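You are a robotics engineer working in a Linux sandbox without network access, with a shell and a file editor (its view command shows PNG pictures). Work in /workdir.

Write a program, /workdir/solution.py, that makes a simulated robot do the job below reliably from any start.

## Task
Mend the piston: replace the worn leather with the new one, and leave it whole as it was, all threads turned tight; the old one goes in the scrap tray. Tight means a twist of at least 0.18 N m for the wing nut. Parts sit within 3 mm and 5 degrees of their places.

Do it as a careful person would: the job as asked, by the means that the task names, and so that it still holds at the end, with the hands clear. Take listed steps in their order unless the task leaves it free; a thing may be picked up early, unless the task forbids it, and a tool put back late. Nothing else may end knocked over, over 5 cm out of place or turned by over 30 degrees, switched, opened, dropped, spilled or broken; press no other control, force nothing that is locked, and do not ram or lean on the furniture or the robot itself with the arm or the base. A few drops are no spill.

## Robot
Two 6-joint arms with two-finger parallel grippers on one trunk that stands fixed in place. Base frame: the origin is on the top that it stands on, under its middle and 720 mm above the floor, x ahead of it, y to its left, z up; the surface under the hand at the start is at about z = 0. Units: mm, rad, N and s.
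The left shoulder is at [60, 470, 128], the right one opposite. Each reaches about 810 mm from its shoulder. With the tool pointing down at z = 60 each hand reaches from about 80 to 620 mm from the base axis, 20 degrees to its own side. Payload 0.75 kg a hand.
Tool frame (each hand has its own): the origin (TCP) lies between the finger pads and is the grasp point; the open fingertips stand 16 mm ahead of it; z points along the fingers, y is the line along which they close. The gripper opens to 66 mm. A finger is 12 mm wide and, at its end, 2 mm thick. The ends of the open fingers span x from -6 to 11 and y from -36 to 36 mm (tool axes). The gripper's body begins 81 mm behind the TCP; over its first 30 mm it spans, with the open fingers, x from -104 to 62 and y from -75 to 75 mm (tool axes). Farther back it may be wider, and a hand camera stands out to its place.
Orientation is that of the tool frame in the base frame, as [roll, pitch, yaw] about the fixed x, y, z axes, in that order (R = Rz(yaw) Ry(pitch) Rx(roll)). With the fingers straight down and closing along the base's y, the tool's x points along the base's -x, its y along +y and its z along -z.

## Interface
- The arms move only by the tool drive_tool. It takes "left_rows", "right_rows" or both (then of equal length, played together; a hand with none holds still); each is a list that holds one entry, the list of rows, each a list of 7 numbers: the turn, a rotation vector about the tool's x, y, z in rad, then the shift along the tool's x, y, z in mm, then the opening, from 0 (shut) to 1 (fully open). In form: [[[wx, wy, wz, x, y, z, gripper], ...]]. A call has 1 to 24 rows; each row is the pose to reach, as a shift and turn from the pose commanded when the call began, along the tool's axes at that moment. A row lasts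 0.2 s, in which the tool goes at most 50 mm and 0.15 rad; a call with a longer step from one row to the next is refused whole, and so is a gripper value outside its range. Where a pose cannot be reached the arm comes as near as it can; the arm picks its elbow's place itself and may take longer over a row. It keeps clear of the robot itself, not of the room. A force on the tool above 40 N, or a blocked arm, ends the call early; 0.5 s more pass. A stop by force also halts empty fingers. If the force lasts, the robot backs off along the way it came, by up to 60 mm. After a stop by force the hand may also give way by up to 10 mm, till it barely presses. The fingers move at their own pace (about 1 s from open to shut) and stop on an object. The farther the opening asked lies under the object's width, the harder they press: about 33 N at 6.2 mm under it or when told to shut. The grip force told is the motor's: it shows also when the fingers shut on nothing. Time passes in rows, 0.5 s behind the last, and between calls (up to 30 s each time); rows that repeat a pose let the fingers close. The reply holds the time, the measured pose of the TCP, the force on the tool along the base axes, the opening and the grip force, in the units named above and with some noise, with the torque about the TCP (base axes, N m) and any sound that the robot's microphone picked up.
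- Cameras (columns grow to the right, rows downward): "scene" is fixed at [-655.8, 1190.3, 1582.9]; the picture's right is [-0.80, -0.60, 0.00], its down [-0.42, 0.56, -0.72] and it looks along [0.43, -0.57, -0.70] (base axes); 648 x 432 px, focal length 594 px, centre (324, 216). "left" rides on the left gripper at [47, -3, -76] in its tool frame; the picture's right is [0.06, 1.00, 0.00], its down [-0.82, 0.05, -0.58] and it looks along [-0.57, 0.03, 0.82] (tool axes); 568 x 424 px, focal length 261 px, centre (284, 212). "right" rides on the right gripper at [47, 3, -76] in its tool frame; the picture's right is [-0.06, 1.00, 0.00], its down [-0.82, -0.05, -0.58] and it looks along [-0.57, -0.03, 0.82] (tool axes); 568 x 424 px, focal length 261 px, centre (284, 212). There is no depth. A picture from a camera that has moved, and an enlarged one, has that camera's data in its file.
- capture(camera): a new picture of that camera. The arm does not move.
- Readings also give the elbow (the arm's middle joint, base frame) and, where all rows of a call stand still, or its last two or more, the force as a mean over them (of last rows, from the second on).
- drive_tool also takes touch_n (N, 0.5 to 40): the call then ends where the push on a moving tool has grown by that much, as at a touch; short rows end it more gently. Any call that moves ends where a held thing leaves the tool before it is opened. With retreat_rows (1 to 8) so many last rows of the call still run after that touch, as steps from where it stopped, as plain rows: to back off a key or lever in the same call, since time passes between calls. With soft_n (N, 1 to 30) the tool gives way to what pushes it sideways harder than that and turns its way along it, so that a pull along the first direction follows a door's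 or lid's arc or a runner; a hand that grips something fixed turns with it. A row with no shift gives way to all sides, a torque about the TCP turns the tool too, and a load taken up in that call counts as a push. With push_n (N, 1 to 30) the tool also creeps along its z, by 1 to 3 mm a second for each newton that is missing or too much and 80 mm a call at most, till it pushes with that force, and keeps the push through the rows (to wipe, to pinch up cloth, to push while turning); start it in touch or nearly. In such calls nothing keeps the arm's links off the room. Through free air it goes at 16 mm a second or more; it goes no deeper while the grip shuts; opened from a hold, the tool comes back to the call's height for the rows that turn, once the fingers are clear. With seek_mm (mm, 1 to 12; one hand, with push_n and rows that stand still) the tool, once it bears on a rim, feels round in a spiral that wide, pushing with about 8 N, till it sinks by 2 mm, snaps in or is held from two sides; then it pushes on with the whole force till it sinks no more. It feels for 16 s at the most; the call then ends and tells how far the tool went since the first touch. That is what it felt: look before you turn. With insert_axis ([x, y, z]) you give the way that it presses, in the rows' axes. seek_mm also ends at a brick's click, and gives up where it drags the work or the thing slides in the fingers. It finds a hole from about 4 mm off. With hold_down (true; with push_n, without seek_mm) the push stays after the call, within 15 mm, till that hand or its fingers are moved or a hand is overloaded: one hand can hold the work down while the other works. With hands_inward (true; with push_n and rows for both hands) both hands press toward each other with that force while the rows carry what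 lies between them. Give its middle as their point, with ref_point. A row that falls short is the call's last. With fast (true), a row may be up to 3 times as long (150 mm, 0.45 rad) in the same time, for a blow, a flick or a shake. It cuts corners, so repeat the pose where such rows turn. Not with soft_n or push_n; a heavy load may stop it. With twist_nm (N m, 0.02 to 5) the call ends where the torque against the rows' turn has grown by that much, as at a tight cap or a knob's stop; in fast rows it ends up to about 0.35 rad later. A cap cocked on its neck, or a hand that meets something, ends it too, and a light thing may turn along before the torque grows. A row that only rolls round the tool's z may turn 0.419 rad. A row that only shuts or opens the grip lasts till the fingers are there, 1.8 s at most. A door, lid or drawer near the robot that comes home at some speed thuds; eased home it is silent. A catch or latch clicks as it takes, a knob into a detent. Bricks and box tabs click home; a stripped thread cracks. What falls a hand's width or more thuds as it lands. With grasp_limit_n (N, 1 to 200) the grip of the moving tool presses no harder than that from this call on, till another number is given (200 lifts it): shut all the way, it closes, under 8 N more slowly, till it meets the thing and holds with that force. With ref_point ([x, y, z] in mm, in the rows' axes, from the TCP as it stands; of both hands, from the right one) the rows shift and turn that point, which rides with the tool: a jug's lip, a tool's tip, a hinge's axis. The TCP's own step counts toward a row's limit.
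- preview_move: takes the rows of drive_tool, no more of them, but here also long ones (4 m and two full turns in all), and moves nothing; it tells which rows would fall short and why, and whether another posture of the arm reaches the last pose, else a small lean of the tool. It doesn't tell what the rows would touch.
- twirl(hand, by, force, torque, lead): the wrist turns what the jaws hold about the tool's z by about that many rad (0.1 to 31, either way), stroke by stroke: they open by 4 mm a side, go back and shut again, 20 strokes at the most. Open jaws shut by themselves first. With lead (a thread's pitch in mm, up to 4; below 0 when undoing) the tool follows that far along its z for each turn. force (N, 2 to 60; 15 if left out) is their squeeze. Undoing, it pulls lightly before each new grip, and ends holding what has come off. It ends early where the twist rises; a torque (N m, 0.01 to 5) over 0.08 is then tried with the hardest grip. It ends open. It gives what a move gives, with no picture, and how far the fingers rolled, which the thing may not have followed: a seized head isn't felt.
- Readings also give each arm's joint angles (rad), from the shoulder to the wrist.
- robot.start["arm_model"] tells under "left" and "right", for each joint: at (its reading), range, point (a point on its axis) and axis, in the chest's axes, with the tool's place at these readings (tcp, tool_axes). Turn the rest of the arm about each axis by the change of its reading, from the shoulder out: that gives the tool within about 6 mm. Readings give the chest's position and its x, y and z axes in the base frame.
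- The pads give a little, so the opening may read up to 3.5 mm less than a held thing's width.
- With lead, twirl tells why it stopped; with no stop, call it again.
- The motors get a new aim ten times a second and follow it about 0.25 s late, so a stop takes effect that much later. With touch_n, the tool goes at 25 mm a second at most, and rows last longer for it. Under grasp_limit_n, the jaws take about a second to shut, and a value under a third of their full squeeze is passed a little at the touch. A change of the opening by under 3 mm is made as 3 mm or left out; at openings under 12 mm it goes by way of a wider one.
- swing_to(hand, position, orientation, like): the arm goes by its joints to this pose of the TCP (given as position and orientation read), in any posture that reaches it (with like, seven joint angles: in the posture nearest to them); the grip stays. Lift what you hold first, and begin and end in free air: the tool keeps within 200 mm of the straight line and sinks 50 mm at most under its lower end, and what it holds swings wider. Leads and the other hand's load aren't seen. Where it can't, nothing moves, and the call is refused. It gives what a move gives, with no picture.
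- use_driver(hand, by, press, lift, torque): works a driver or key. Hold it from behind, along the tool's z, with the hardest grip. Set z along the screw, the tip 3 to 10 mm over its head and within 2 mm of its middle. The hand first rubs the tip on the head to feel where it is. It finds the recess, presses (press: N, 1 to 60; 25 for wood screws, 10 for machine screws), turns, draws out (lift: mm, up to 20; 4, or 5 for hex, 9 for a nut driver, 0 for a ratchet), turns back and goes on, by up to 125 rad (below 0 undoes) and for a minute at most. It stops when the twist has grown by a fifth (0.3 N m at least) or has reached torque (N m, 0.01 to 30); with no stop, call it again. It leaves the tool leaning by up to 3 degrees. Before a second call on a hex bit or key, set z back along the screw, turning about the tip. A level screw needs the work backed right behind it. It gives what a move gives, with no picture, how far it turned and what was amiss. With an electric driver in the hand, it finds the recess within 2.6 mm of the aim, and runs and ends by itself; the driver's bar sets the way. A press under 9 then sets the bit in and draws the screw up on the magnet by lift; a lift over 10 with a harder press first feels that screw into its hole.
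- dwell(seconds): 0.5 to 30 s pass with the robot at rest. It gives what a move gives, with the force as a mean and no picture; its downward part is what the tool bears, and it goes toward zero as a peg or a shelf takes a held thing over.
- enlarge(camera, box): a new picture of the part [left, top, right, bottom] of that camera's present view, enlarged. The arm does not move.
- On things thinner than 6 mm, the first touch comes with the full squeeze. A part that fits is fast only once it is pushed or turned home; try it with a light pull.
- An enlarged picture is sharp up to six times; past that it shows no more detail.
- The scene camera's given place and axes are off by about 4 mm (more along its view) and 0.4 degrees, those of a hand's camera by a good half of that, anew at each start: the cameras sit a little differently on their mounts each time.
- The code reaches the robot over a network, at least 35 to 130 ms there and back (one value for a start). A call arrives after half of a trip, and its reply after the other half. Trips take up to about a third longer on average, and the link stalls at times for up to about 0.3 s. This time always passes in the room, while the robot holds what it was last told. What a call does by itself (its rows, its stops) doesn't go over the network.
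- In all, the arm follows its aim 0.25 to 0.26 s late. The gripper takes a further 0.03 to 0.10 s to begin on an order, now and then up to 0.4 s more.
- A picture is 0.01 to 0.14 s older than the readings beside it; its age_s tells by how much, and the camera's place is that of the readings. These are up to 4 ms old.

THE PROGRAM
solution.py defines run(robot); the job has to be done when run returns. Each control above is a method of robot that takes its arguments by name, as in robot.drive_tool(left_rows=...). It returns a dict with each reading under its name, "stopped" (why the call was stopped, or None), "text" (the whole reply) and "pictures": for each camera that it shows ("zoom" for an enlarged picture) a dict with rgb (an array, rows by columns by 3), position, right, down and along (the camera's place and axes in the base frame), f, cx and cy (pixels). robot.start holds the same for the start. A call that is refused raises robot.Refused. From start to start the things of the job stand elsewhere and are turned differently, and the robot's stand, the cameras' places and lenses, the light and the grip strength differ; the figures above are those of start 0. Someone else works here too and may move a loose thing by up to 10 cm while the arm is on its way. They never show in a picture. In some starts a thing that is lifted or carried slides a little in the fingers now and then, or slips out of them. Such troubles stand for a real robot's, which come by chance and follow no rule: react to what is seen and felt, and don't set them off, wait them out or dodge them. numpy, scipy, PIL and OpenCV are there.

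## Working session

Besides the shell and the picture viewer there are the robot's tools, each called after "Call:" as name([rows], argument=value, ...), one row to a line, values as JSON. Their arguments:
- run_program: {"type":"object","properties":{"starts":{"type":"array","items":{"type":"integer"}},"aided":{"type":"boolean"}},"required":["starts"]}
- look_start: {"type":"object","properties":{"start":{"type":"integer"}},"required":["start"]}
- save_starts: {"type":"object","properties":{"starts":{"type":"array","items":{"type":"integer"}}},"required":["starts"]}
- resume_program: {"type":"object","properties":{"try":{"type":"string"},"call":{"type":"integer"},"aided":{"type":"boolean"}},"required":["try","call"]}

Start 0 reads:
clock: 0.0
left_position: [281.6, 71.0, 276.4]
left_orientation: [3.129, -0.007, 3.14]
left_wrist_force: [0.2, -0.6, 0.4]
left_moment: [0.01, 0.01, 0.0]
left_gripper_width: 66.0
left_finger_force: 0.1
left_joint angles: [1.065, 0.415, 0.0, 0.822, 0.0, 1.916, 1.063]
left_elbow: [145.0, 316.0, 378.2]
right_position: [328.6, -133.0, 275.8]
right_orientation: [-3.131, -0.009, 3.141]
right_wrist_force: [0.9, -0.2, 0.0]
right_moment: [0.0, -0.01, -0.03]
right_gripper_width: 66.0
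right_finger_force: 0.1
right_joint angles: [0.897, 0.295, 0.0, 1.014, 0.0, 1.847, 0.897]
right_elbow: [150.1, -357.0, 397.9]
chest position: [0.0, 0.0, 127.9]
chest axes: [[1.0, 0.0, 0.0], [0.0, 1.0, 0.0], [0.0, 0.0, 1.0]]
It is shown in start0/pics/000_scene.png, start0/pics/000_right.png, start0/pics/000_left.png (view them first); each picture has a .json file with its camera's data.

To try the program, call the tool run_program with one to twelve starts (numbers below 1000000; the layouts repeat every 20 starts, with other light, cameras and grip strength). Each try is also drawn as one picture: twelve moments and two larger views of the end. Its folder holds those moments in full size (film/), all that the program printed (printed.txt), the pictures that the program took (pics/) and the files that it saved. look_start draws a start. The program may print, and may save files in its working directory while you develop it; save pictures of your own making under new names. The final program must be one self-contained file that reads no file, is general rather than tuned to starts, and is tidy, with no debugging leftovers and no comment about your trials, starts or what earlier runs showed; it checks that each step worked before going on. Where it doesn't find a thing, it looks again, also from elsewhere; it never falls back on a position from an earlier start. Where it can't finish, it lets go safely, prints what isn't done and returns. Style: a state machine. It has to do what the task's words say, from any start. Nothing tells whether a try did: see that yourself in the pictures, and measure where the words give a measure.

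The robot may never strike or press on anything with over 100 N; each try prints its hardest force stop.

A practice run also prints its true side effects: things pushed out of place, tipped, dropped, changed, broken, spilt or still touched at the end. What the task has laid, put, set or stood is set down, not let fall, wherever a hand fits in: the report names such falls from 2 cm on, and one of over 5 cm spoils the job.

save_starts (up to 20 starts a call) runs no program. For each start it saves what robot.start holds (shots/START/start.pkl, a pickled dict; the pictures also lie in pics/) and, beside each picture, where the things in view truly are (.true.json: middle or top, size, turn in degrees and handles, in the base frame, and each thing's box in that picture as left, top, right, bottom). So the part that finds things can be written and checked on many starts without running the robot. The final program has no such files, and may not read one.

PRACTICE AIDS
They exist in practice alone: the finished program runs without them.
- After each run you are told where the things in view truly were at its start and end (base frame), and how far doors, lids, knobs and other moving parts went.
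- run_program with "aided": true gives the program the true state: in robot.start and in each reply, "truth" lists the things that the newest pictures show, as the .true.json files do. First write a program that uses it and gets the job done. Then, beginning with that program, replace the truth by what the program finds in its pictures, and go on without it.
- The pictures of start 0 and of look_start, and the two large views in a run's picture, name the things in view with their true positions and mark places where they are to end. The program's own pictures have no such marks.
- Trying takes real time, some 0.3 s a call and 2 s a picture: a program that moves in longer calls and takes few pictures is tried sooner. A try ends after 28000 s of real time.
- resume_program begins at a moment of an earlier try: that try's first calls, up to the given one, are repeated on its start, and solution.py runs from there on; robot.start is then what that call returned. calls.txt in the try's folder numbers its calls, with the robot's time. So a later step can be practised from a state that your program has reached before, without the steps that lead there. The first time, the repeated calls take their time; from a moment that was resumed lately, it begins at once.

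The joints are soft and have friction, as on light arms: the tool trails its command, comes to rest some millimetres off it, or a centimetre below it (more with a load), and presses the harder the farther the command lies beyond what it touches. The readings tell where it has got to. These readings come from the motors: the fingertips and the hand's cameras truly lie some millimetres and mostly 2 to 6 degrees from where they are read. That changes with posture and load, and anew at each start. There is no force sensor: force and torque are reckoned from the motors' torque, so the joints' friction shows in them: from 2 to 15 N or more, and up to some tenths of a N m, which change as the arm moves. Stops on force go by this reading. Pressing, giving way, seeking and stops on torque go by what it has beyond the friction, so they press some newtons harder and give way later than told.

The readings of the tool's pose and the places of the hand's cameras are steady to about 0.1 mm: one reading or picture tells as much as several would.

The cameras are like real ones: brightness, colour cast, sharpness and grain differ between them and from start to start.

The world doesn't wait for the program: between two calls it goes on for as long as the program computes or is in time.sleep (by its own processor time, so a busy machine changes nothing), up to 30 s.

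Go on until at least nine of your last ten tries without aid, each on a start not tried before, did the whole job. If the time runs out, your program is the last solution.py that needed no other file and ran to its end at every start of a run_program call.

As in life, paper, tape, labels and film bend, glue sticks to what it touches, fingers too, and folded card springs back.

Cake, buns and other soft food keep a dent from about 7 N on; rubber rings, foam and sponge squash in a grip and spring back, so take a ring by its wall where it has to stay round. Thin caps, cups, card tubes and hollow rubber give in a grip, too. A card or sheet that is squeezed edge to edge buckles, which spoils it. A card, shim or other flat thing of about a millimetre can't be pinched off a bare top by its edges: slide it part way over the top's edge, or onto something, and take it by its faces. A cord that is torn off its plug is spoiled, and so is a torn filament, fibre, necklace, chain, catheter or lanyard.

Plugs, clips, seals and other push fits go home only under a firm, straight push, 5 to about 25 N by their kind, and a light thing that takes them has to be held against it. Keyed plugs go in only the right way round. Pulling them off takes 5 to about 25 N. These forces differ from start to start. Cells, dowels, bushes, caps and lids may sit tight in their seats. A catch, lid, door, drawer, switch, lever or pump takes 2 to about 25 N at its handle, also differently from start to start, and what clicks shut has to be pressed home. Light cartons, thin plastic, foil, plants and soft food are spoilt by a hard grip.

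```bash
cd /workdir; ls -laR . | head -50; cat start0/pics/*.json; nproc; python3 --version
```

```text
.:
total 16
drwxr-xr-x  4 agent agent 4096 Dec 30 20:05 .
drwxr-xr-x 22 root  root  4096 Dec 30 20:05 ..
drwxr-xr-x  2 agent agent 4096 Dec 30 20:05 pics
drwxr-xr-x  3 agent agent 4096 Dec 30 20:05 start0

./pics:
total 8
drwxr-xr-x 2 agent agent 4096 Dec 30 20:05 .
drwxr-xr-x 4 agent agent 4096 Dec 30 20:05 ..

./start0:
total 12
drwxr-xr-x 3 agent agent 4096 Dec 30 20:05 .
drwxr-xr-x 4 agent agent 4096 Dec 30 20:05 ..
drwxr-xr-x 2 agent agent 4096 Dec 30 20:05 pics

./start0/pics:
total 1224
drwxr-xr-x 2 agent agent   4096 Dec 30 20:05 .
drwxr-xr-x 3 agent agent   4096 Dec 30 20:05 ..
-rw-r--r-- 1 agent agent    193 Jan  1  1970 000_left.json
-rw-r--r-- 1 agent agent 352381 Jan  1  1970 000_left.png
-rw-r--r-- 1 agent agent    197 Jan  1  1970 000_right.json
-rw-r--r-- 1 agent agent 359386 Jan  1  1970 000_right.png
-rw-r--r-- 1 agent agent    198 Jan  1  1970 000_scene.json
-rw-r--r-- 1 agent agent 515633 Jan  1  1970 000_scene.png
{"position": [235.3, 67.5, 353.1], "right": [-0.058, 0.9982, 0.0136], "down": [0.8205, 0.0399, 0.5702], "along": [0.5687, 0.0443, -0.8213], "f": 260.6, "cx": 284.0, "cy": 212.0, "age_s": 0.021}{"position": [282.3, -128.7, 351.5], "right": [0.0594, 0.9982, -0.0103], "down": [0.8213, -0.043, 0.5688], "along": [0.5673, -0.0423, -0.8224], "f": 260.6, "cx": 284.0, "cy": 212.0, "age_s": 0.043}{"position": [-655.8, 1190.3, 1582.9], "right": [-0.799, -0.6013, 0.0], "down": [-0.4194, 0.5573, -0.7166], "along": [0.4309, -0.5726, -0.6975], "f": 593.5, "cx": 324.0, "cy": 216.0, "age_s": 0.032}2
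Python 3.13.15
```

View /workdir/start0/pics/000_scene.png

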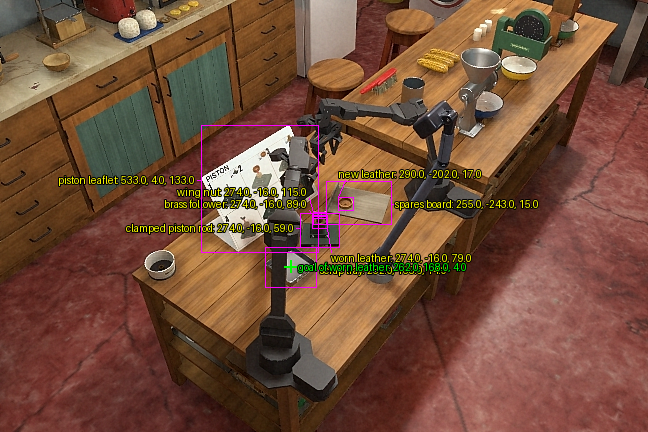

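View /workdir/start0/pics/000_right.png

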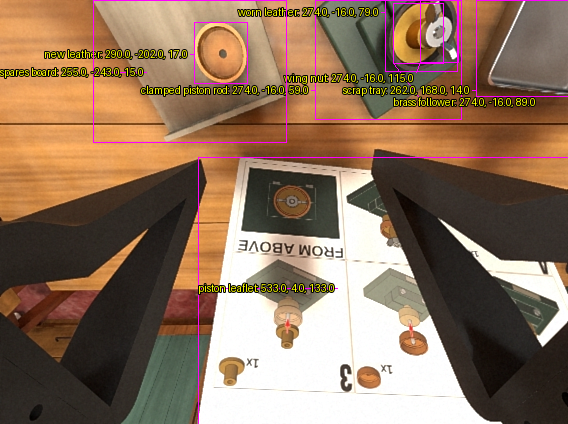

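View /workdir/start0/pics/000_left.png

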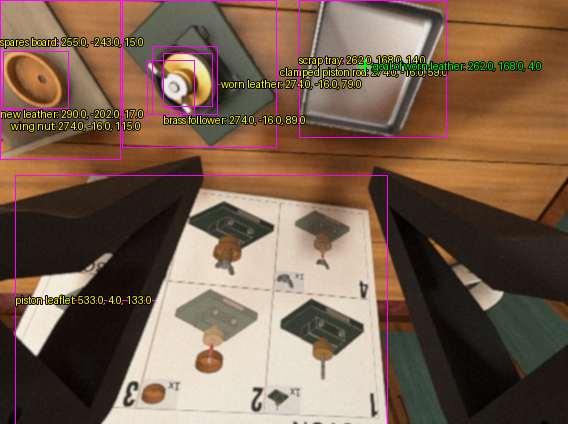

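Call:
save_starts(starts=[0,1,2,3,4,5,6,7,8,9,10,11,12,13,14,15,16,17,18,19])

```text
shots/0: start.pkl, pics/000_scene.true.json, pics/000_right.true.json, pics/000_left.true.json
shots/1: start.pkl, pics/000_scene.true.json, pics/000_right.true.json, pics/000_left.true.json
shots/2: start.pkl, pics/000_scene.true.json, pics/000_right.true.json, pics/000_left.true.json
shots/3: start.pkl, pics/000_scene.true.json, pics/000_right.true.json, pics/000_left.true.json
shots/4: start.pkl, pics/000_scene.true.json, pics/000_right.true.json, pics/000_left.true.json
shots/5: start.pkl, pics/000_scene.true.json, pics/000_right.true.json, pics/000_left.true.json
shots/6: start.pkl, pics/000_scene.true.json, pics/000_right.true.json, pics/000_left.true.json
shots/7: start.pkl, pics/000_scene.true.json, pics/000_right.true.json, pics/000_left.true.json
shots/8: start.pkl, pics/000_scene.true.json, pics/000_right.true.json, pics/000_left.true.json
shots/9: start.pkl, pics/000_scene.true.json, pics/000_right.true.json, pics/000_left.true.json
shots/10: start.pkl, pics/000_scene.true.json, pics/000_right.true.json, pics/000_left.true.json
shots/11: start.pkl, pics/000_scene.true.json, pics/000_right.true.json, pics/000_left.true.json
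shots/12: start.pkl, pics/000_scene.true.json, pics/000_right.true.json, pics/000_left.true.json
shots/13: start.pkl, pics/000_scene.true.json, pics/000_right.true.json, pics/000_left.true.json
shots/14: start.pkl, pics/000_scene.true.json, pics/000_right.true.json, pics/000_left.true.json
shots/15: start.pkl, pics/000_scene.true.json, pics/000_right.true.json, pics/000_left.true.json
shots/16: start.pkl, pics/000_scene.true.json, pics/000_right.true.json, pics/000_left.true.json
shots/17: start.pkl, pics/000_scene.true.json, pics/000_right.true.json, pics/000_left.true.json
shots/18: start.pkl, pics/000_scene.true.json, pics/000_right.true.json, pics/000_left.true.json
shots/19: start.pkl, pics/000_scene.true.json, pics/000_right.true.json, pics/000_left.true.json
```

```bash
cd /workdir; ls -R shots/0; cat shots/0/pics/000_scene.true.json; echo; cat shots/0/pics/000_left.true.json; python3 -c "
import pickle
d=pickle.load(open('shots/0/start.pkl','rb'))
for k,v in d.items():
    if k=='pictures':
        for c,p in v.items(): print(c,{a:(b if a!='rgb' else b.shape) for a,b in p.items()})
    else: print(k,':',v)
"
```

```text
shots/0:
pics
start.pkl

shots/0/pics:
000_left.json
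000_left.png
000_left.true.json
000_right.json
000_right.png
000_right.true.json
000_scene.json
000_scene.png
000_scene.true.json
{"time_s": 0.0, "things": [{"name": "clamped piston rod", "centre": [274.0, -16.0, 59.0], "size": [140.0, 110.0, 118.0], "yaw": -143.0, "tilt": 0, "foot_top_z": [0.0, 118.0], "box": [300, 213, 339, 247]}, {"name": "new leather", "centre": [290.0, -202.0, 17.0], "size": [56.0, 56.0, 18.0], "yaw": 136.0, "tilt": 0, "foot_top_z": [8.0, 26.0], "box": [338, 197, 353, 210]}, {"name": "brass follower", "centre": [274.0, -16.0, 89.0], "size": [44.0, 44.0, 30.0], "yaw": -143.0, "tilt": 0, "foot_top_z": [74.0, 104.0], "box": [313, 216, 326, 224]}, {"name": "wing nut", "centre": [274.0, -16.0, 115.0], "size": [46.0, 19.0, 22.0], "yaw": -143.0, "tilt": 0, "foot_top_z": [104.0, 126.0], "box": [313, 212, 326, 218]}, {"name": "worn leather", "centre": [274.0, -16.0, 79.0], "size": [56.0, 56.0, 18.0], "yaw": -143.0, "tilt": 0, "foot_top_z": [70.0, 88.0], "box": [312, 215, 327, 228]}, {"name": "plunger scrap", "top": [262.0, 168.0, 4.0], "size": [124.0, 124.0], "yaw": -96.0}, {"name": "scrap tray", "centre": [262.0, 168.0, 14.0], "size": [130.0, 130.0, 28.0], "yaw": -96.0, "tilt": 0, "foot_top_z": [0.0, 28.0], "box": [265, 247, 316, 287]}, {"name": "spares board", "centre": [255.0, -243.0, 15.0], "size": [160.0, 220.0, 30.0], "yaw": -70.0, "tilt": 0, "foot_top_z": [0.0, 30.0], "box": [326, 181, 391, 224]}, {"name": "piston leaflet", "centre": [533.0, 4.0, 133.0], "size": [420.0, 193.0, 265.0], "yaw": -96.0, "tilt": 0, "foot_top_z": [0.0, 265.0], "box": [201, 125, 318, 252]}]}
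{"time_s": 0.0, "things": [{"name": "clamped piston rod", "centre": [274.0, -16.0, 59.0], "size": [140.0, 110.0, 118.0], "yaw": -143.0, "tilt": 0, "foot_top_z": [0.0, 118.0], "box": [122, 0, 276, 147]}, {"name": "new leather", "centre": [290.0, -202.0, 17.0], "size": [56.0, 56.0, 18.0], "yaw": 136.0, "tilt": 0, "foot_top_z": [8.0, 26.0], "box": [3, 51, 68, 108]}, {"name": "brass follower", "centre": [274.0, -16.0, 89.0], "size": [44.0, 44.0, 30.0], "yaw": -143.0, "tilt": 0, "foot_top_z": [74.0, 104.0], "box": [163, 53, 212, 106]}, {"name": "wing nut", "centre": [274.0, -16.0, 115.0], "size": [46.0, 19.0, 22.0], "yaw": -143.0, "tilt": 0, "foot_top_z": [104.0, 126.0], "box": [147, 60, 194, 114]}, {"name": "worn leather", "centre": [274.0, -16.0, 79.0], "size": [56.0, 56.0, 18.0], "yaw": -143.0, "tilt": 0, "foot_top_z": [70.0, 88.0], "box": [152, 46, 217, 114]}, {"name": "plunger scrap", "top": [262.0, 168.0, 4.0], "size": [124.0, 124.0], "yaw": -96.0}, {"name": "scrap tray", "centre": [262.0, 168.0, 14.0], "size": [130.0, 130.0, 28.0], "yaw": -96.0, "tilt": 0, "foot_top_z": [0.0, 28.0], "box": [299, 0, 446, 137]}, {"name": "spares board", "centre": [255.0, -243.0, 15.0], "size": [160.0, 220.0, 30.0], "yaw": -70.0, "tilt": 0, "foot_top_z": [0.0, 30.0], "box": [0, 0, 120, 159]}, {"name": "piston leaflet", "centre": [533.0, 4.0, 133.0], "size": [420.0, 193.0, 265.0], "yaw": -96.0, "tilt": 0, "foot_top_z": [0.0, 265.0], "box": [15, 175, 387, 424]}]}stopped : None
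text : clock: 0.0
left_position: [281.6, 71.0, 276.4]
left_orientation: [3.129, -0.007, 3.14]
left_wrist_force: [0.2, -0.6, 0.4]
left_moment: [0.01, 0.01, 0.0]
left_gripper_width: 66.0
left_finger_force: 0.1
left_joint angles: [1.065, 0.415, 0.0, 0.822, 0.0, 1.916, 1.063]
left_elbow: [145.0, 316.0, 378.2]
right_position: [328.6, -133.0, 275.8]
right_orientation: [-3.131, -0.009, 3.141]
right_wrist_force: [0.9, -0.2, 0.0]
right_moment: [0.0, -0.01, -0.03]
right_gripper_width: 66.0
right_finger_force: 0.1
right_joint angles: [0.897, 0.295, 0.0, 1.014, 0.0, 1.847, 0.897]
right_elbow: [150.1, -357.0, 397.9]
chest position: [0.0, 0.0, 127.9]
chest axes: [[1.0, 0.0, 0.0], [0.0, 1.0, 0.0], [0.0, 0.0, 1.0]]
clock : 0.0
left_position : [281.6, 71.0, 276.4]
left_orientation : [3.129, -0.007, 3.14]
left_wrist_force : [0.2, -0.6, 0.4]
left_moment : [0.01, 0.01, 0.0]
left_gripper_width : 66.0
left_finger_force : 0.1
left_joint angles : [1.065, 0.415, 0.0, 0.822, 0.0, 1.916, 1.063]
left_elbow : [145.0, 316.0, 378.2]
right_position : [328.6, -133.0, 275.8]
right_orientation : [-3.131, -0.009, 3.141]
right_wrist_force : [0.9, -0.2, 0.0]
right_moment : [0.0, -0.01, -0.03]
right_gripper_width : 66.0
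right_finger_force : 0.1
right_joint angles : [0.897, 0.295, 0.0, 1.014, 0.0, 1.847, 0.897]
right_elbow : [150.1, -357.0, 397.9]
chest position : [0.0, 0.0, 127.9]
chest axes : [[1.0, 0.0, 0.0], [0.0, 1.0, 0.0], [0.0, 0.0, 1.0]]
scene {'position': array([-655.8, 1190.3, 1582.9]), 'right': array([-0.799 , -0.6013,  0.    ]), 'down': array([-0.4194,  0.5573, -0.7166]), 'along': array([ 0.4309, -0.5726, -0.6975]), 'f': 593.5, 'cx': 324.0, 'cy': 216.0, 'age_s': 0.032, 'rgb': (432, 648, 3)}
right {'position': array([ 282.3, -128.7,  351.5]), 'right': array([ 0.0594,  0.9982, -0.0103]), 'down': array([ 0.8213, -0.043 ,  0.5688]), 'along': array([ 0.5673, -0.0423, -0.8224]), 'f': 260.6, 'cx': 284.0, 'cy': 212.0, 'age_s': 0.043, 'rgb': (424, 568, 3)}
left {'position': array([235.3,  67.5, 353.1]), 'right': array([-0.058 ,  0.9982,  0.0136]), 'down': array([0.8205, 0.0399, 0.5702]), 'along': array([ 0.5687,  0.0443, -0.8213]), 'f': 260.6, 'cx': 284.0, 'cy': 212.0, 'age_s': 0.021, 'rgb': (424, 568, 3)}
arm_model : {'left': {'at': [1.06395, 0.41609, 0.00017, 0.82257, 0.0007, 1.91707, 1.06203], 'range': [[-3.05433, 3.05433], [-1.81514, 1.22173], [0.0, 0.0], [0.03491, 3.10669], [-3.05433, 3.05433], [-1.8326, 2.19911], [-3.05433, 3.05433]], 'point': [[60.0, 470.0, -48.0], [60.0, 470.0, 0.0], [60.0, 470.0, 0.0], [145.3, 316.4, 250.4], [237.1, 151.0, 315.5], [283.0, 68.4, 348.1], [282.2, 69.7, 243.4]], 'axis': [[0.0, 0.0, -1.0], [0.8743, 0.4854, 0.0], [0.0, 0.0, 0.0], [0.8743, 0.4854, 0.0], [-0.4589, 0.8265, -0.326], [0.8744, 0.4852, -0.0007], [0.0075, -0.0121, 0.9999]], 'slides': [False, False, False, False, False, False, False], 'tcp': [281.6, 70.8, 148.4], 'tool_axes': [[-1.0, 0.0013, 0.0067], [0.0014, 0.9999, 0.012], [-0.0067, 0.0121, -0.9999]]}, 'right': {'at': [0.8978, 0.29409, 0.0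, 1.01473, 0.00017, 1.84708, 0.8964], 'range': [[-3.05433, 3.05433], [-1.81514, 1.22173], [0.0, 0.0], [0.03491, 3.10669], [-3.05433, 3.05433], [-1.8326, 2.19911], [-3.05433, 3.05433]], 'point': [[60.0, -470.0, -48.0], [60.0, -470.0, 0.0], [60.0, -470.0, 0.0], [149.7, -357.4, 269.9], [270.2, -206.4, 321.7], [330.4, -130.8, 347.6], [329.4, -132.0, 242.8]], 'axis': [[0.0, 0.0, 1.0], [-0.782, 0.6233, 0.0], [0.0, 0.0, 0.0], [-0.782, 0.6233, 0.0], [0.6021, 0.7553, 0.2589], [-0.782, 0.6233, 0.0001], [-0.0091, -0.0111, -0.9999]], 'slides': [False, False, False, False, False, False, False], 'tcp': [328.6, -133.0, 147.8], 'tool_axes': [[-1.0, -0.0005, 0.0083], [-0.0006, 0.9999, -0.0111], [-0.0083, -0.0111, -0.9999]]}}
```

```bash
cd /workdir; python3 -c "
import json,pickle
for s in range(20):
    d=pickle.load(open(f'shots/{s}/start.pkl','rb'))
    print('--',s,d['left_position'],d['right_position'],d['chest position'],d['arm_model']['left']['point'][1],d['arm_model']['right']['point'][1], d['pictures']['scene']['position'],d['pictures']['left']['f'])
    seen={}
    for c in ['scene','left','right']:
        for t in json.load(open(f'shots/{s}/pics/000_{c}.true.json'))['things']:
            seen.setdefault(t['name'],(t,[]))[1].append(c[0])
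    for n,(t,c) in seen.items():
        if n=='plunger scrap': continue
        print('   ',n.ljust(20),t.get('centre'),t['size'],t['yaw'],t.get('foot_top_z'),c)
"
```

```text
-- 0 [281.6, 71.0, 276.4] [328.6, -133.0, 275.8] [0.0, 0.0, 127.9] [60.0, 470.0, 0.0] [60.0, -470.0, 0.0] [-655.8 1190.3 1582.9] 260.6
    clamped piston rod   [274.0, -16.0, 59.0] [140.0, 110.0, 118.0] -143.0 [0.0, 118.0] ['s', 'l', 'r']
    new leather          [290.0, -202.0, 17.0] [56.0, 56.0, 18.0] 136.0 [8.0, 26.0] ['s', 'l', 'r']
    brass follower       [274.0, -16.0, 89.0] [44.0, 44.0, 30.0] -143.0 [74.0, 104.0] ['s', 'l', 'r']
    wing nut             [274.0, -16.0, 115.0] [46.0, 19.0, 22.0] -143.0 [104.0, 126.0] ['s', 'l', 'r']
    worn leather         [274.0, -16.0, 79.0] [56.0, 56.0, 18.0] -143.0 [70.0, 88.0] ['s', 'l', 'r']
    scrap tray           [262.0, 168.0, 14.0] [130.0, 130.0, 28.0] -96.0 [0.0, 28.0] ['s', 'l', 'r']
    spares board         [255.0, -243.0, 15.0] [160.0, 220.0, 30.0] -70.0 [0.0, 30.0] ['s', 'l', 'r']
    piston leaflet       [533.0, 4.0, 133.0] [420.0, 193.0, 265.0] -96.0 [0.0, 265.0] ['s', 'l', 'r']
-- 1 [281.6, 71.3, 276.4] [309.1, -173.2, 277.3] [0.1, 0.1, 127.9] [60.0, 470.0, 0.0] [60.0, -470.0, 0.0] [-195.6  358.4  778.1] 260.6
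    clamped piston rod   [225.0, -10.0, 59.0] [140.0, 110.0, 118.0] -100.0 [0.0, 118.0] ['s', 'l', 'r']
    new leather          [275.0, -207.0, 17.0] [56.0, 56.0, 18.0] -74.0 [8.0, 26.0] ['s', 'l', 'r']
    brass follower       [225.0, -10.0, 89.0] [44.0, 44.0, 30.0] -100.0 [74.0, 104.0] ['s', 'l', 'r']
    wing nut             [225.0, -10.0, 115.0] [46.0, 19.0, 22.0] -100.0 [104.0, 126.0] ['s', 'l', 'r']
    worn leather         [225.0, -10.0, 79.0] [56.0, 56.0, 18.0] -100.0 [70.0, 88.0] ['s', 'l', 'r']
    spares board         [289.0, -213.0, 15.0] [160.0, 220.0, 30.0] -101.0 [0.0, 30.0] ['s', 'l', 'r']
    scrap tray           [254.0, 171.0, 14.0] [130.0, 130.0, 28.0] -108.0 [0.0, 28.0] ['s', 'l', 'r']
    piston leaflet       [533.0, -6.0, 133.0] [420.0, 193.0, 265.0] -88.0 [0.0, 265.0] ['s', 'l', 'r']
-- 2 [279.1, 78.9, 276.3] [310.7, -170.1, 277.7] [-0.1, 0.2, 127.8] [60.0, 470.0, 0.0] [60.0, -470.0, 0.0] [-217.5  430.2  774.2] 260.6
    clamped piston rod   [247.0, -23.0, 59.0] [140.0, 110.0, 118.0] -99.0 [0.0, 118.0] ['s', 'l', 'r']
    new leather          [294.0, -185.0, 17.0] [56.0, 56.0, 18.0] -105.0 [8.0, 26.0] ['s', 'l', 'r']
    brass follower       [247.0, -23.0, 89.0] [44.0, 44.0, 30.0] -99.0 [74.0, 104.0] ['s', 'l', 'r']
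    wing nut             [247.0, -23.0, 115.0] [46.0, 19.0, 22.0] -99.0 [104.0, 126.0] ['s', 'l', 'r']
    worn leather         [247.0, -23.0, 79.0] [56.0, 56.0, 18.0] -99.0 [70.0, 88.0] ['s', 'l', 'r']
    spares board         [253.0, -215.0, 15.0] [160.0, 220.0, 30.0] -86.0 [0.0, 30.0] ['s', 'l', 'r']
    piston leaflet       [490.0, -58.0, 133.0] [420.0, 193.0, 265.0] -91.0 [0.0, 265.0] ['s', 'l', 'r']
    scrap tray           [198.0, 179.0, 14.0] [130.0, 130.0, 28.0] -92.0 [0.0, 28.0] ['s', 'l', 'r']
-- 3 [329.2, 132.0, 276.9] [319.2, -153.8, 277.1] [-0.0, -0.0, 128.0] [60.0, 470.0, 0.0] [60.0, -470.0, 0.0] [-253.9 -429.7  696.4] 260.6
    clamped piston rod   [188.0, -29.0, 59.0] [140.0, 110.0, 118.0] -61.0 [0.0, 118.0] ['s', 'l', 'r']
    new leather          [298.0, -184.0, 17.0] [56.0, 56.0, 18.0] 82.0 [8.0, 26.0] ['s', 'l', 'r']
    brass follower       [188.0, -29.0, 89.0] [44.0, 44.0, 30.0] -61.0 [74.0, 104.0] ['s', 'l', 'r']
    wing nut             [188.0, -29.0, 115.0] [46.0, 19.0, 22.0] -61.0 [104.0, 126.0] ['s', 'l', 'r']
    worn leather         [188.0, -29.0, 79.0] [56.0, 56.0, 18.0] -61.0 [70.0, 88.0] ['s', 'l', 'r']
    spares board         [301.0, -228.0, 15.0] [160.0, 220.0, 30.0] -84.0 [0.0, 30.0] ['s', 'l', 'r']
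    scrap tray           [245.0, 169.0, 14.0] [130.0, 130.0, 28.0] -75.0 [0.0, 28.0] ['s', 'l', 'r']
    piston leaflet       [557.0, -22.0, 133.0] [420.0, 193.0, 265.0] -93.0 [0.0, 265.0] ['s', 'l', 'r']
-- 4 [286.1, 47.7, 275.5] [334.9, -251.3, 278.7] [-0.0, 0.0, 128.0] [60.0, 470.0, 0.0] [60.0, -470.0, 0.0] [ -92.3 -512.6  758.2] 260.6
    clamped piston rod   [190.0, -49.0, 59.0] [140.0, 110.0, 118.0] -89.0 [0.0, 118.0] ['s', 'l', 'r']
    new leather          [268.0, -197.0, 17.0] [56.0, 56.0, 18.0] 78.0 [8.0, 26.0] ['s', 'l', 'r']
    brass follower       [190.0, -49.0, 89.0] [44.0, 44.0, 30.0] -89.0 [74.0, 104.0] ['s', 'l', 'r']
    wing nut             [190.0, -49.0, 115.0] [46.0, 19.0, 22.0] -89.0 [104.0, 126.0] ['s', 'l', 'r']
    worn leather         [190.0, -49.0, 79.0] [56.0, 56.0, 18.0] -89.0 [70.0, 88.0] ['s', 'l', 'r']
    spares board         [288.0, -223.0, 15.0] [160.0, 220.0, 30.0] -89.0 [0.0, 30.0] ['s', 'l', 'r']
    scrap tray           [284.0, 132.0, 14.0] [130.0, 130.0, 28.0] -68.0 [0.0, 28.0] ['s', 'l', 'r']
    piston leaflet       [512.0, -32.0, 133.0] [420.0, 193.0, 265.0] -90.0 [0.0, 265.0] ['s', 'l', 'r']
-- 5 [329.9, 129.2, 276.7] [311.5, -168.6, 277.3] [-0.1, -0.0, 127.9] [60.0, 470.0, 0.0] [60.0, -470.0, 0.0] [-77.5 433.1 845.9] 260.6
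    clamped piston rod   [262.0, -27.0, 59.0] [140.0, 110.0, 118.0] -57.0 [0.0, 118.0] ['s', 'l', 'r']
    new leather          [219.0, -181.0, 17.0] [56.0, 56.0, 18.0] -13.0 [8.0, 26.0] ['s', 'l', 'r']
    brass follower       [262.0, -27.0, 89.0] [44.0, 44.0, 30.0] -57.0 [74.0, 104.0] ['s', 'l', 'r']
    wing nut             [262.0, -27.0, 115.0] [46.0, 19.0, 22.0] -57.0 [104.0, 126.0] ['s', 'l', 'r']
    worn leather         [262.0, -27.0, 79.0] [56.0, 56.0, 18.0] -57.0 [70.0, 88.0] ['s', 'l', 'r']
    piston leaflet       [469.0, -51.0, 133.0] [420.0, 193.0, 265.0] -90.0 [0.0, 265.0] ['s', 'l', 'r']
    spares board         [228.0, -219.0, 15.0] [160.0, 220.0, 30.0] -94.0 [0.0, 30.0] ['s', 'l', 'r']
    scrap tray           [169.0, 159.0, 14.0] [130.0, 130.0, 28.0] -92.0 [0.0, 28.0] ['s', 'l', 'r']
    white collecting cup [515.0, 445.0, 25.0] [102.0, 102.0, 50.0] -90.0 [0.0, 50.0] ['s', 'l', 'r']
-- 6 [285.2, 56.4, 276.4] [332.4, -254.8, 277.7] [0.0, 0.1, 128.2] [60.0, 470.0, 0.0] [60.0, -470.0, 0.0] [-195.1 -414.3  820.2] 260.6
    clamped piston rod   [201.0, -42.0, 59.0] [140.0, 110.0, 118.0] -95.0 [0.0, 118.0] ['s', 'l', 'r']
    new leather          [191.0, -194.0, 17.0] [56.0, 56.0, 18.0] 150.0 [8.0, 26.0] ['s', 'l', 'r']
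    brass follower       [201.0, -42.0, 89.0] [44.0, 44.0, 30.0] -95.0 [74.0, 104.0] ['s', 'l', 'r']
    wing nut             [201.0, -42.0, 115.0] [46.0, 19.0, 22.0] -95.0 [104.0, 126.0] ['s', 'l', 'r']
    worn leather         [201.0, -42.0, 79.0] [56.0, 56.0, 18.0] -95.0 [70.0, 88.0] ['s', 'l', 'r']
    piston leaflet       [445.0, -73.0, 133.0] [420.0, 193.0, 265.0] -90.0 [0.0, 265.0] ['s', 'l', 'r']
    spares board         [220.0, -217.0, 15.0] [160.0, 220.0, 30.0] -92.0 [0.0, 30.0] ['s', 'l', 'r']
    scrap tray           [158.0, 134.0, 14.0] [130.0, 130.0, 28.0] -111.0 [0.0, 28.0] ['s', 'l', 'r']
-- 7 [323.6, 145.0, 276.5] [258.4, -131.6, 303.4] [-0.2, 0.0, 127.9] [60.0, 470.0, 0.0] [60.0, -470.0, 0.0] [-400.5  585.5  981.9] 260.6
    clamped piston rod   [200.0, -18.0, 59.0] [140.0, 110.0, 118.0] -97.0 [0.0, 118.0] ['s', 'l', 'r']
    new leather          [320.0, -190.0, 17.0] [56.0, 56.0, 18.0] 149.0 [8.0, 26.0] ['s', 'l', 'r']
    brass follower       [200.0, -18.0, 89.0] [44.0, 44.0, 30.0] -97.0 [74.0, 104.0] ['s', 'l', 'r']
    wing nut             [200.0, -18.0, 115.0] [46.0, 19.0, 22.0] -97.0 [104.0, 126.0] ['s', 'l', 'r']
    worn leather         [200.0, -18.0, 79.0] [56.0, 56.0, 18.0] -97.0 [70.0, 88.0] ['s', 'l', 'r']
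    scrap tray           [242.0, 155.0, 14.0] [130.0, 130.0, 28.0] -91.0 [0.0, 28.0] ['s', 'l', 'r']
    spares board         [274.0, -200.0, 15.0] [160.0, 220.0, 30.0] -87.0 [0.0, 30.0] ['s', 'l', 'r']
    piston leaflet       [530.0, -3.0, 133.0] [420.0, 193.0, 265.0] -82.0 [0.0, 265.0] ['s', 'l', 'r']
-- 8 [327.5, 136.1, 276.9] [310.2, -171.2, 277.9] [0.1, 0.0, 128.0] [60.0, 470.0, 0.0] [60.0, -470.0, 0.0] [-431.5  772.4  811.1] 260.6
    clamped piston rod   [189.0, -19.0, 59.0] [140.0, 110.0, 118.0] -112.0 [0.0, 118.0] ['s', 'l', 'r']
    new leather          [250.0, -179.0, 17.0] [56.0, 56.0, 18.0] 169.0 [8.0, 26.0] ['s', 'l', 'r']
    brass follower       [189.0, -19.0, 89.0] [44.0, 44.0, 30.0] -112.0 [74.0, 104.0] ['s', 'l', 'r']
    wing nut             [189.0, -19.0, 115.0] [46.0, 19.0, 22.0] -112.0 [104.0, 126.0] ['s', 'l', 'r']
    worn leather         [189.0, -19.0, 79.0] [56.0, 56.0, 18.0] -112.0 [70.0, 88.0] ['s', 'l', 'r']
    piston leaflet       [449.0, -55.0, 133.0] [420.0, 193.0, 265.0] -91.0 [0.0, 265.0] ['s', 'l', 'r']
    spares board         [216.0, -204.0, 15.0] [160.0, 220.0, 30.0] -91.0 [0.0, 30.0] ['s', 'l', 'r']
    scrap tray           [192.0, 156.0, 14.0] [130.0, 130.0, 28.0] -90.0 [0.0, 28.0] ['s', 'l', 'r']
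    white collecting cup [515.0, 445.0, 25.0] [102.0, 102.0, 50.0] -90.0 [0.0, 50.0] ['s', 'l', 'r']
-- 9 [283.3, 61.3, 276.3] [319.5, -153.7, 277.3] [0.0, 0.1, 128.1] [60.0, 470.0, 0.0] [60.0, -470.0, 0.0] [-214.5 -382.6  787.2] 260.6
    clamped piston rod   [170.0, -26.0, 59.0] [140.0, 110.0, 118.0] -110.0 [0.0, 118.0] ['s', 'l', 'r']
    new leather          [183.0, -203.0, 17.0] [56.0, 56.0, 18.0] -143.0 [8.0, 26.0] ['s', 'l', 'r']
    brass follower       [170.0, -26.0, 89.0] [44.0, 44.0, 30.0] -110.0 [74.0, 104.0] ['s', 'l', 'r']
    wing nut             [170.0, -26.0, 115.0] [46.0, 19.0, 22.0] -110.0 [104.0, 126.0] ['s', 'l', 'r']
    worn leather         [170.0, -26.0, 79.0] [56.0, 56.0, 18.0] -110.0 [70.0, 88.0] ['s', 'l', 'r']
    piston leaflet       [472.0, -2.0, 133.0] [420.0, 193.0, 265.0] -88.0 [0.0, 265.0] ['s', 'l', 'r']
    spares board         [214.0, -225.0, 15.0] [160.0, 220.0, 30.0] -82.0 [0.0, 30.0] ['s', 'l', 'r']
    scrap tray           [158.0, 181.0, 14.0] [130.0, 130.0, 28.0] -106.0 [0.0, 28.0] ['s', 'l', 'r']
-- 10 [278.4, 83.9, 277.4] [290.9, -202.4, 278.2] [-0.0, 0.2, 127.9] [60.0, 470.0, 0.0] [60.0, -470.0, 0.0] [-131.1  547.8 1140. ] 260.6
    clamped piston rod   [219.0, -37.0, 59.0] [140.0, 110.0, 118.0] -69.0 [0.0, 118.0] ['s', 'l', 'r']
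    new leather          [344.0, -199.0, 17.0] [56.0, 56.0, 18.0] 49.0 [8.0, 26.0] ['s', 'l', 'r']
    brass follower       [220.0, -37.0, 89.0] [44.0, 44.0, 30.0] -69.0 [74.0, 104.0] ['s', 'l', 'r']
    wing nut             [219.0, -37.0, 115.0] [46.0, 19.0, 22.0] -69.0 [104.0, 126.0] ['s', 'l', 'r']
    worn leather         [220.0, -37.0, 79.0] [56.0, 56.0, 18.0] -69.0 [70.0, 88.0] ['s', 'l', 'r']
    scrap tray           [261.0, 138.0, 14.0] [130.0, 130.0, 28.0] -96.0 [0.0, 28.0] ['s', 'l', 'r']
    spares board         [320.0, -228.0, 15.0] [160.0, 220.0, 30.0] -90.0 [0.0, 30.0] ['s', 'l', 'r']
    piston leaflet       [555.0, -28.0, 133.0] [420.0, 193.0, 265.0] -88.0 [0.0, 265.0] ['s', 'l', 'r']
-- 11 [275.2, 92.0, 277.2] [329.4, -130.2, 277.0] [-0.0, -0.1, 128.1] [60.0, 470.0, 0.0] [60.0, -470.0, 0.0] [-214.8 -570.2  616. ] 260.6
    clamped piston rod   [280.0, -13.0, 59.0] [140.0, 110.0, 118.0] -92.0 [0.0, 118.0] ['s', 'l', 'r']
    new leather          [190.0, -187.0, 17.0] [56.0, 56.0, 18.0] 93.0 [8.0, 26.0] ['s', 'l', 'r']
    brass follower       [280.0, -13.0, 89.0] [44.0, 44.0, 30.0] -93.0 [74.0, 104.0] ['s', 'l', 'r']
    wing nut             [280.0, -13.0, 115.0] [46.0, 19.0, 22.0] -92.0 [104.0, 126.0] ['s', 'l', 'r']
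    worn leather         [280.0, -13.0, 79.0] [56.0, 56.0, 18.0] -93.0 [70.0, 88.0] ['s', 'l', 'r']
    piston leaflet       [460.0, -20.0, 133.0] [420.0, 193.0, 265.0] -88.0 [0.0, 265.0] ['s', 'l', 'r']
    scrap tray           [156.0, 157.0, 14.0] [130.0, 130.0, 28.0] -99.0 [0.0, 28.0] ['s', 'l', 'r']
    spares board         [204.0, -209.0, 15.0] [160.0, 220.0, 30.0] -92.0 [0.0, 30.0] ['s', 'l', 'r']
-- 12 [280.7, 75.0, 276.1] [315.5, -161.1, 277.1] [-0.2, -0.2, 127.9] [60.0, 470.0, 0.0] [60.0, -470.0, 0.0] [-188.9  384.6  808.3] 260.6
    clamped piston rod   [242.0, -36.0, 59.0] [140.0, 110.0, 118.0] -113.0 [0.0, 118.0] ['s', 'l', 'r']
    new leather          [227.0, -190.0, 17.0] [56.0, 56.0, 18.0] -73.0 [8.0, 26.0] ['s', 'l', 'r']
    brass follower       [242.0, -36.0, 89.0] [44.0, 44.0, 30.0] -113.0 [74.0, 104.0] ['s', 'l', 'r']
    wing nut             [242.0, -36.0, 115.0] [46.0, 19.0, 22.0] -113.0 [104.0, 126.0] ['s', 'l', 'r']
    worn leather         [242.0, -36.0, 79.0] [56.0, 56.0, 18.0] -113.0 [70.0, 88.0] ['s', 'l', 'r']
    piston leaflet       [468.0, -51.0, 133.0] [420.0, 193.0, 265.0] -88.0 [0.0, 265.0] ['s', 'l', 'r']
    spares board         [218.0, -225.0, 15.0] [160.0, 220.0, 30.0] -90.0 [0.0, 30.0] ['s', 'l', 'r']
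    scrap tray           [196.0, 160.0, 14.0] [130.0, 130.0, 28.0] -86.0 [0.0, 28.0] ['s', 'l', 'r']
-- 13 [275.6, 90.8, 276.7] [311.6, -168.6, 277.6] [0.0, -0.1, 128.0] [60.0, 470.0, 0.0] [60.0, -470.0, 0.0] [-187.2 -580.3  628.4] 260.6
    clamped piston rod   [274.0, -43.0, 59.0] [140.0, 110.0, 118.0] -73.0 [0.0, 118.0] ['s', 'l', 'r']
    new leather          [166.0, -199.0, 17.0] [56.0, 56.0, 18.0] -83.0 [8.0, 26.0] ['s', 'l', 'r']
    brass follower       [274.0, -43.0, 89.0] [44.0, 44.0, 30.0] -73.0 [74.0, 104.0] ['s', 'l', 'r']
    wing nut             [274.0, -43.0, 115.0] [46.0, 19.0, 22.0] -73.0 [104.0, 126.0] ['s', 'l', 'r']
    worn leather         [274.0, -43.0, 79.0] [56.0, 56.0, 18.0] -73.0 [70.0, 88.0] ['s', 'l', 'r']
    scrap tray           [204.0, 131.0, 14.0] [130.0, 130.0, 28.0] -99.0 [0.0, 28.0] ['s', 'l', 'r']
    piston leaflet       [466.0, -24.0, 133.0] [420.0, 193.0, 265.0] -89.0 [0.0, 265.0] ['s', 'l', 'r']
    spares board         [197.0, -224.0, 15.0] [160.0, 220.0, 30.0] -89.0 [0.0, 30.0] ['s', 'l', 'r']
-- 14 [282.0, 67.1, 276.6] [300.1, -188.0, 277.9] [0.1, -0.0, 127.9] [60.0, 470.0, 0.0] [60.0, -470.0, 0.0] [-401.1  602.9  949.8] 260.6
    clamped piston rod   [203.0, -38.0, 59.0] [140.0, 110.0, 118.0] -110.0 [0.0, 118.0] ['s', 'l', 'r']
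    new leather          [184.0, -182.0, 17.0] [56.0, 56.0, 18.0] -137.0 [8.0, 26.0] ['s', 'l', 'r']
    brass follower       [203.0, -39.0, 89.0] [44.0, 44.0, 30.0] -110.0 [74.0, 104.0] ['s', 'l', 'r']
    wing nut             [203.0, -38.0, 115.0] [46.0, 19.0, 22.0] -110.0 [104.0, 126.0] ['s', 'l', 'r']
    worn leather         [203.0, -39.0, 79.0] [56.0, 56.0, 18.0] -110.0 [70.0, 88.0] ['s', 'l', 'r']
    piston leaflet       [425.0, -5.0, 133.0] [420.0, 193.0, 265.0] -89.0 [0.0, 265.0] ['s', 'l', 'r']
    scrap tray           [195.0, 127.0, 14.0] [130.0, 130.0, 28.0] -89.0 [0.0, 28.0] ['s', 'l', 'r']
    spares board         [184.0, -227.0, 15.0] [160.0, 220.0, 30.0] -88.0 [0.0, 30.0] ['s', 'l', 'r']
-- 15 [275.1, 92.3, 276.7] [297.4, -193.1, 300.7] [-0.0, 0.1, 127.8] [60.0, 470.0, 0.0] [60.0, -470.0, 0.0] [-178.7 -570.3  652.2] 260.6
    clamped piston rod   [191.0, -27.0, 59.0] [140.0, 110.0, 118.0] -92.0 [0.0, 118.0] ['s', 'l', 'r']
    new leather          [124.0, -180.0, 17.0] [56.0, 56.0, 18.0] 168.0 [8.0, 26.0] ['s', 'l', 'r']
    brass follower       [191.0, -27.0, 89.0] [44.0, 44.0, 30.0] -92.0 [74.0, 104.0] ['s', 'l', 'r']
    wing nut             [191.0, -27.0, 115.0] [46.0, 19.0, 22.0] -92.0 [104.0, 126.0] ['s', 'l', 'r']
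    worn leather         [191.0, -27.0, 79.0] [56.0, 56.0, 18.0] -92.0 [70.0, 88.0] ['s', 'l', 'r']
    piston leaflet       [371.0, -47.0, 133.0] [420.0, 193.0, 265.0] -91.0 [0.0, 265.0] ['s', 'l', 'r']
    scrap tray           [125.0, 140.0, 14.0] [130.0, 130.0, 28.0] -96.0 [0.0, 28.0] ['s', 'l', 'r']
    spares board         [105.0, -208.0, 15.0] [160.0, 220.0, 30.0] -88.0 [0.0, 30.0] ['s', 'l', 'r']
-- 16 [284.5, 59.4, 276.2] [306.8, -177.2, 278.1] [-0.0, 0.1, 127.8] [60.0, 470.0, 0.0] [60.0, -470.0, 0.0] [-102.6   49.5 1315.6] 260.6
    clamped piston rod   [218.0, -48.0, 59.0] [140.0, 110.0, 118.0] -97.0 [0.0, 118.0] ['s', 'l', 'r']
    new leather          [306.0, -217.0, 17.0] [56.0, 56.0, 18.0] 22.0 [8.0, 26.0] ['s', 'l', 'r']
    brass follower       [218.0, -48.0, 89.0] [44.0, 44.0, 30.0] -97.0 [74.0, 104.0] ['s', 'l', 'r']
    wing nut             [218.0, -48.0, 115.0] [46.0, 19.0, 22.0] -97.0 [104.0, 126.0] ['s', 'l', 'r']
    worn leather         [218.0, -48.0, 79.0] [56.0, 56.0, 18.0] -97.0 [70.0, 88.0] ['s', 'l', 'r']
    spares board         [291.0, -225.0, 15.0] [160.0, 220.0, 30.0] -92.0 [0.0, 30.0] ['s', 'l', 'r']
    scrap tray           [240.0, 196.0, 14.0] [130.0, 130.0, 28.0] -94.0 [0.0, 28.0] ['s', 'l', 'r']
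    piston leaflet       [536.0, 1.0, 133.0] [420.0, 193.0, 265.0] -88.0 [0.0, 265.0] ['s', 'l', 'r']
-- 17 [330.9, 127.5, 276.7] [324.4, -143.0, 276.9] [0.1, -0.0, 127.9] [60.0, 470.0, 0.0] [60.0, -470.0, 0.0] [-250.7  526.7  683.9] 260.6
    clamped piston rod   [246.0, -20.0, 59.0] [140.0, 110.0, 118.0] -69.0 [0.0, 118.0] ['s', 'l', 'r']
    new leather          [219.0, -195.0, 17.0] [56.0, 56.0, 18.0] -139.0 [8.0, 26.0] ['s', 'l', 'r']
    brass follower       [246.0, -20.0, 89.0] [44.0, 44.0, 30.0] -69.0 [74.0, 104.0] ['s', 'l', 'r']
    wing nut             [246.0, -20.0, 115.0] [46.0, 19.0, 22.0] -69.0 [104.0, 126.0] ['s', 'l', 'r']
    worn leather         [246.0, -20.0, 79.0] [56.0, 56.0, 18.0] -69.0 [70.0, 88.0] ['s', 'l', 'r']
    piston leaflet       [456.0, -33.0, 133.0] [420.0, 193.0, 265.0] -89.0 [0.0, 265.0] ['s', 'l', 'r']
    spares board         [170.0, -221.0, 15.0] [160.0, 220.0, 30.0] -100.0 [0.0, 30.0] ['s', 'l', 'r']
    scrap tray           [149.0, 180.0, 14.0] [130.0, 130.0, 28.0] -73.0 [0.0, 28.0] ['s', 'l', 'r']
    white collecting cup [515.0, 445.0, 25.0] [102.0, 102.0, 50.0] -90.0 [0.0, 50.0] ['s', 'l', 'r']
-- 18 [283.0, 65.9, 276.9] [324.3, -142.7, 277.0] [-0.1, 0.0, 128.0] [60.0, 470.0, 0.0] [60.0, -470.0, 0.0] [ -356.3 -1014.3  1235.1] 260.6
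    clamped piston rod   [188.0, -34.0, 59.0] [140.0, 110.0, 118.0] -72.0 [0.0, 118.0] ['s', 'l', 'r']
    new leather          [270.0, -186.0, 17.0] [56.0, 56.0, 18.0] 91.0 [8.0, 26.0] ['s', 'l', 'r']
    brass follower       [188.0, -34.0, 89.0] [44.0, 44.0, 30.0] -72.0 [74.0, 104.0] ['s', 'l', 'r']
    wing nut             [188.0, -34.0, 115.0] [46.0, 19.0, 22.0] -72.0 [104.0, 126.0] ['s', 'l', 'r']
    worn leather         [188.0, -34.0, 79.0] [56.0, 56.0, 18.0] -72.0 [70.0, 88.0] ['s', 'l', 'r']
    spares board         [284.0, -219.0, 15.0] [160.0, 220.0, 30.0] -93.0 [0.0, 30.0] ['s', 'l', 'r']
    scrap tray           [262.0, 158.0, 14.0] [130.0, 130.0, 28.0] -127.0 [0.0, 28.0] ['s', 'l', 'r']
    piston leaflet       [554.0, 3.0, 133.0] [420.0, 193.0, 265.0] -86.0 [0.0, 265.0] ['s', 'l', 'r']
-- 19 [331.7, 125.8, 276.1] [298.2, -191.0, 277.9] [0.0, 0.0, 128.0] [60.0, 470.0, 0.0] [60.0, -470.0, 0.0] [-205.5 -312.9  834.4] 260.6
    clamped piston rod   [279.0, -37.0, 59.0] [140.0, 110.0, 118.0] -90.0 [0.0, 118.0] ['s', 'l', 'r']
    new leather          [184.0, -184.0, 17.0] [56.0, 56.0, 18.0] 26.0 [8.0, 26.0] ['s', 'l', 'r']
    brass follower       [279.0, -37.0, 89.0] [44.0, 44.0, 30.0] -90.0 [74.0, 104.0] ['s', 'l', 'r']
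    wing nut             [279.0, -37.0, 115.0] [46.0, 19.0, 22.0] -90.0 [104.0, 126.0] ['s', 'l', 'r']
    worn leather         [279.0, -37.0, 79.0] [56.0, 56.0, 18.0] -90.0 [70.0, 88.0] ['s', 'l', 'r']
    piston leaflet       [454.0, -18.0, 133.0] [420.0, 193.0, 265.0] -91.0 [0.0, 265.0] ['s', 'l', 'r']
    spares board         [179.0, -224.0, 15.0] [160.0, 220.0, 30.0] -99.0 [0.0, 30.0] ['s', 'l', 'r']
    scrap tray           [162.0, 184.0, 14.0] [130.0, 130.0, 28.0] -75.0 [0.0, 28.0] ['s', 'l', 'r']
```

```bash
cd /workdir; mkdir -p tmp; python3 -c "
from PIL import Image
for k in range(5):
    W=Image.new('RGB',(648+568*2,432*4))
    for i in range(4):
        s=k*4+i
        W.paste(Image.open(f'shots/{s}/pics/000_scene.png'),(0,432*i))
        W.paste(Image.open(f'shots/{s}/pics/000_right.png'),(648,432*i))
        W.paste(Image.open(f'shots/{s}/pics/000_left.png'),(648+568,432*i))
    W.save(f'tmp/m{k}.png')
"
```

```text
(no output)
```

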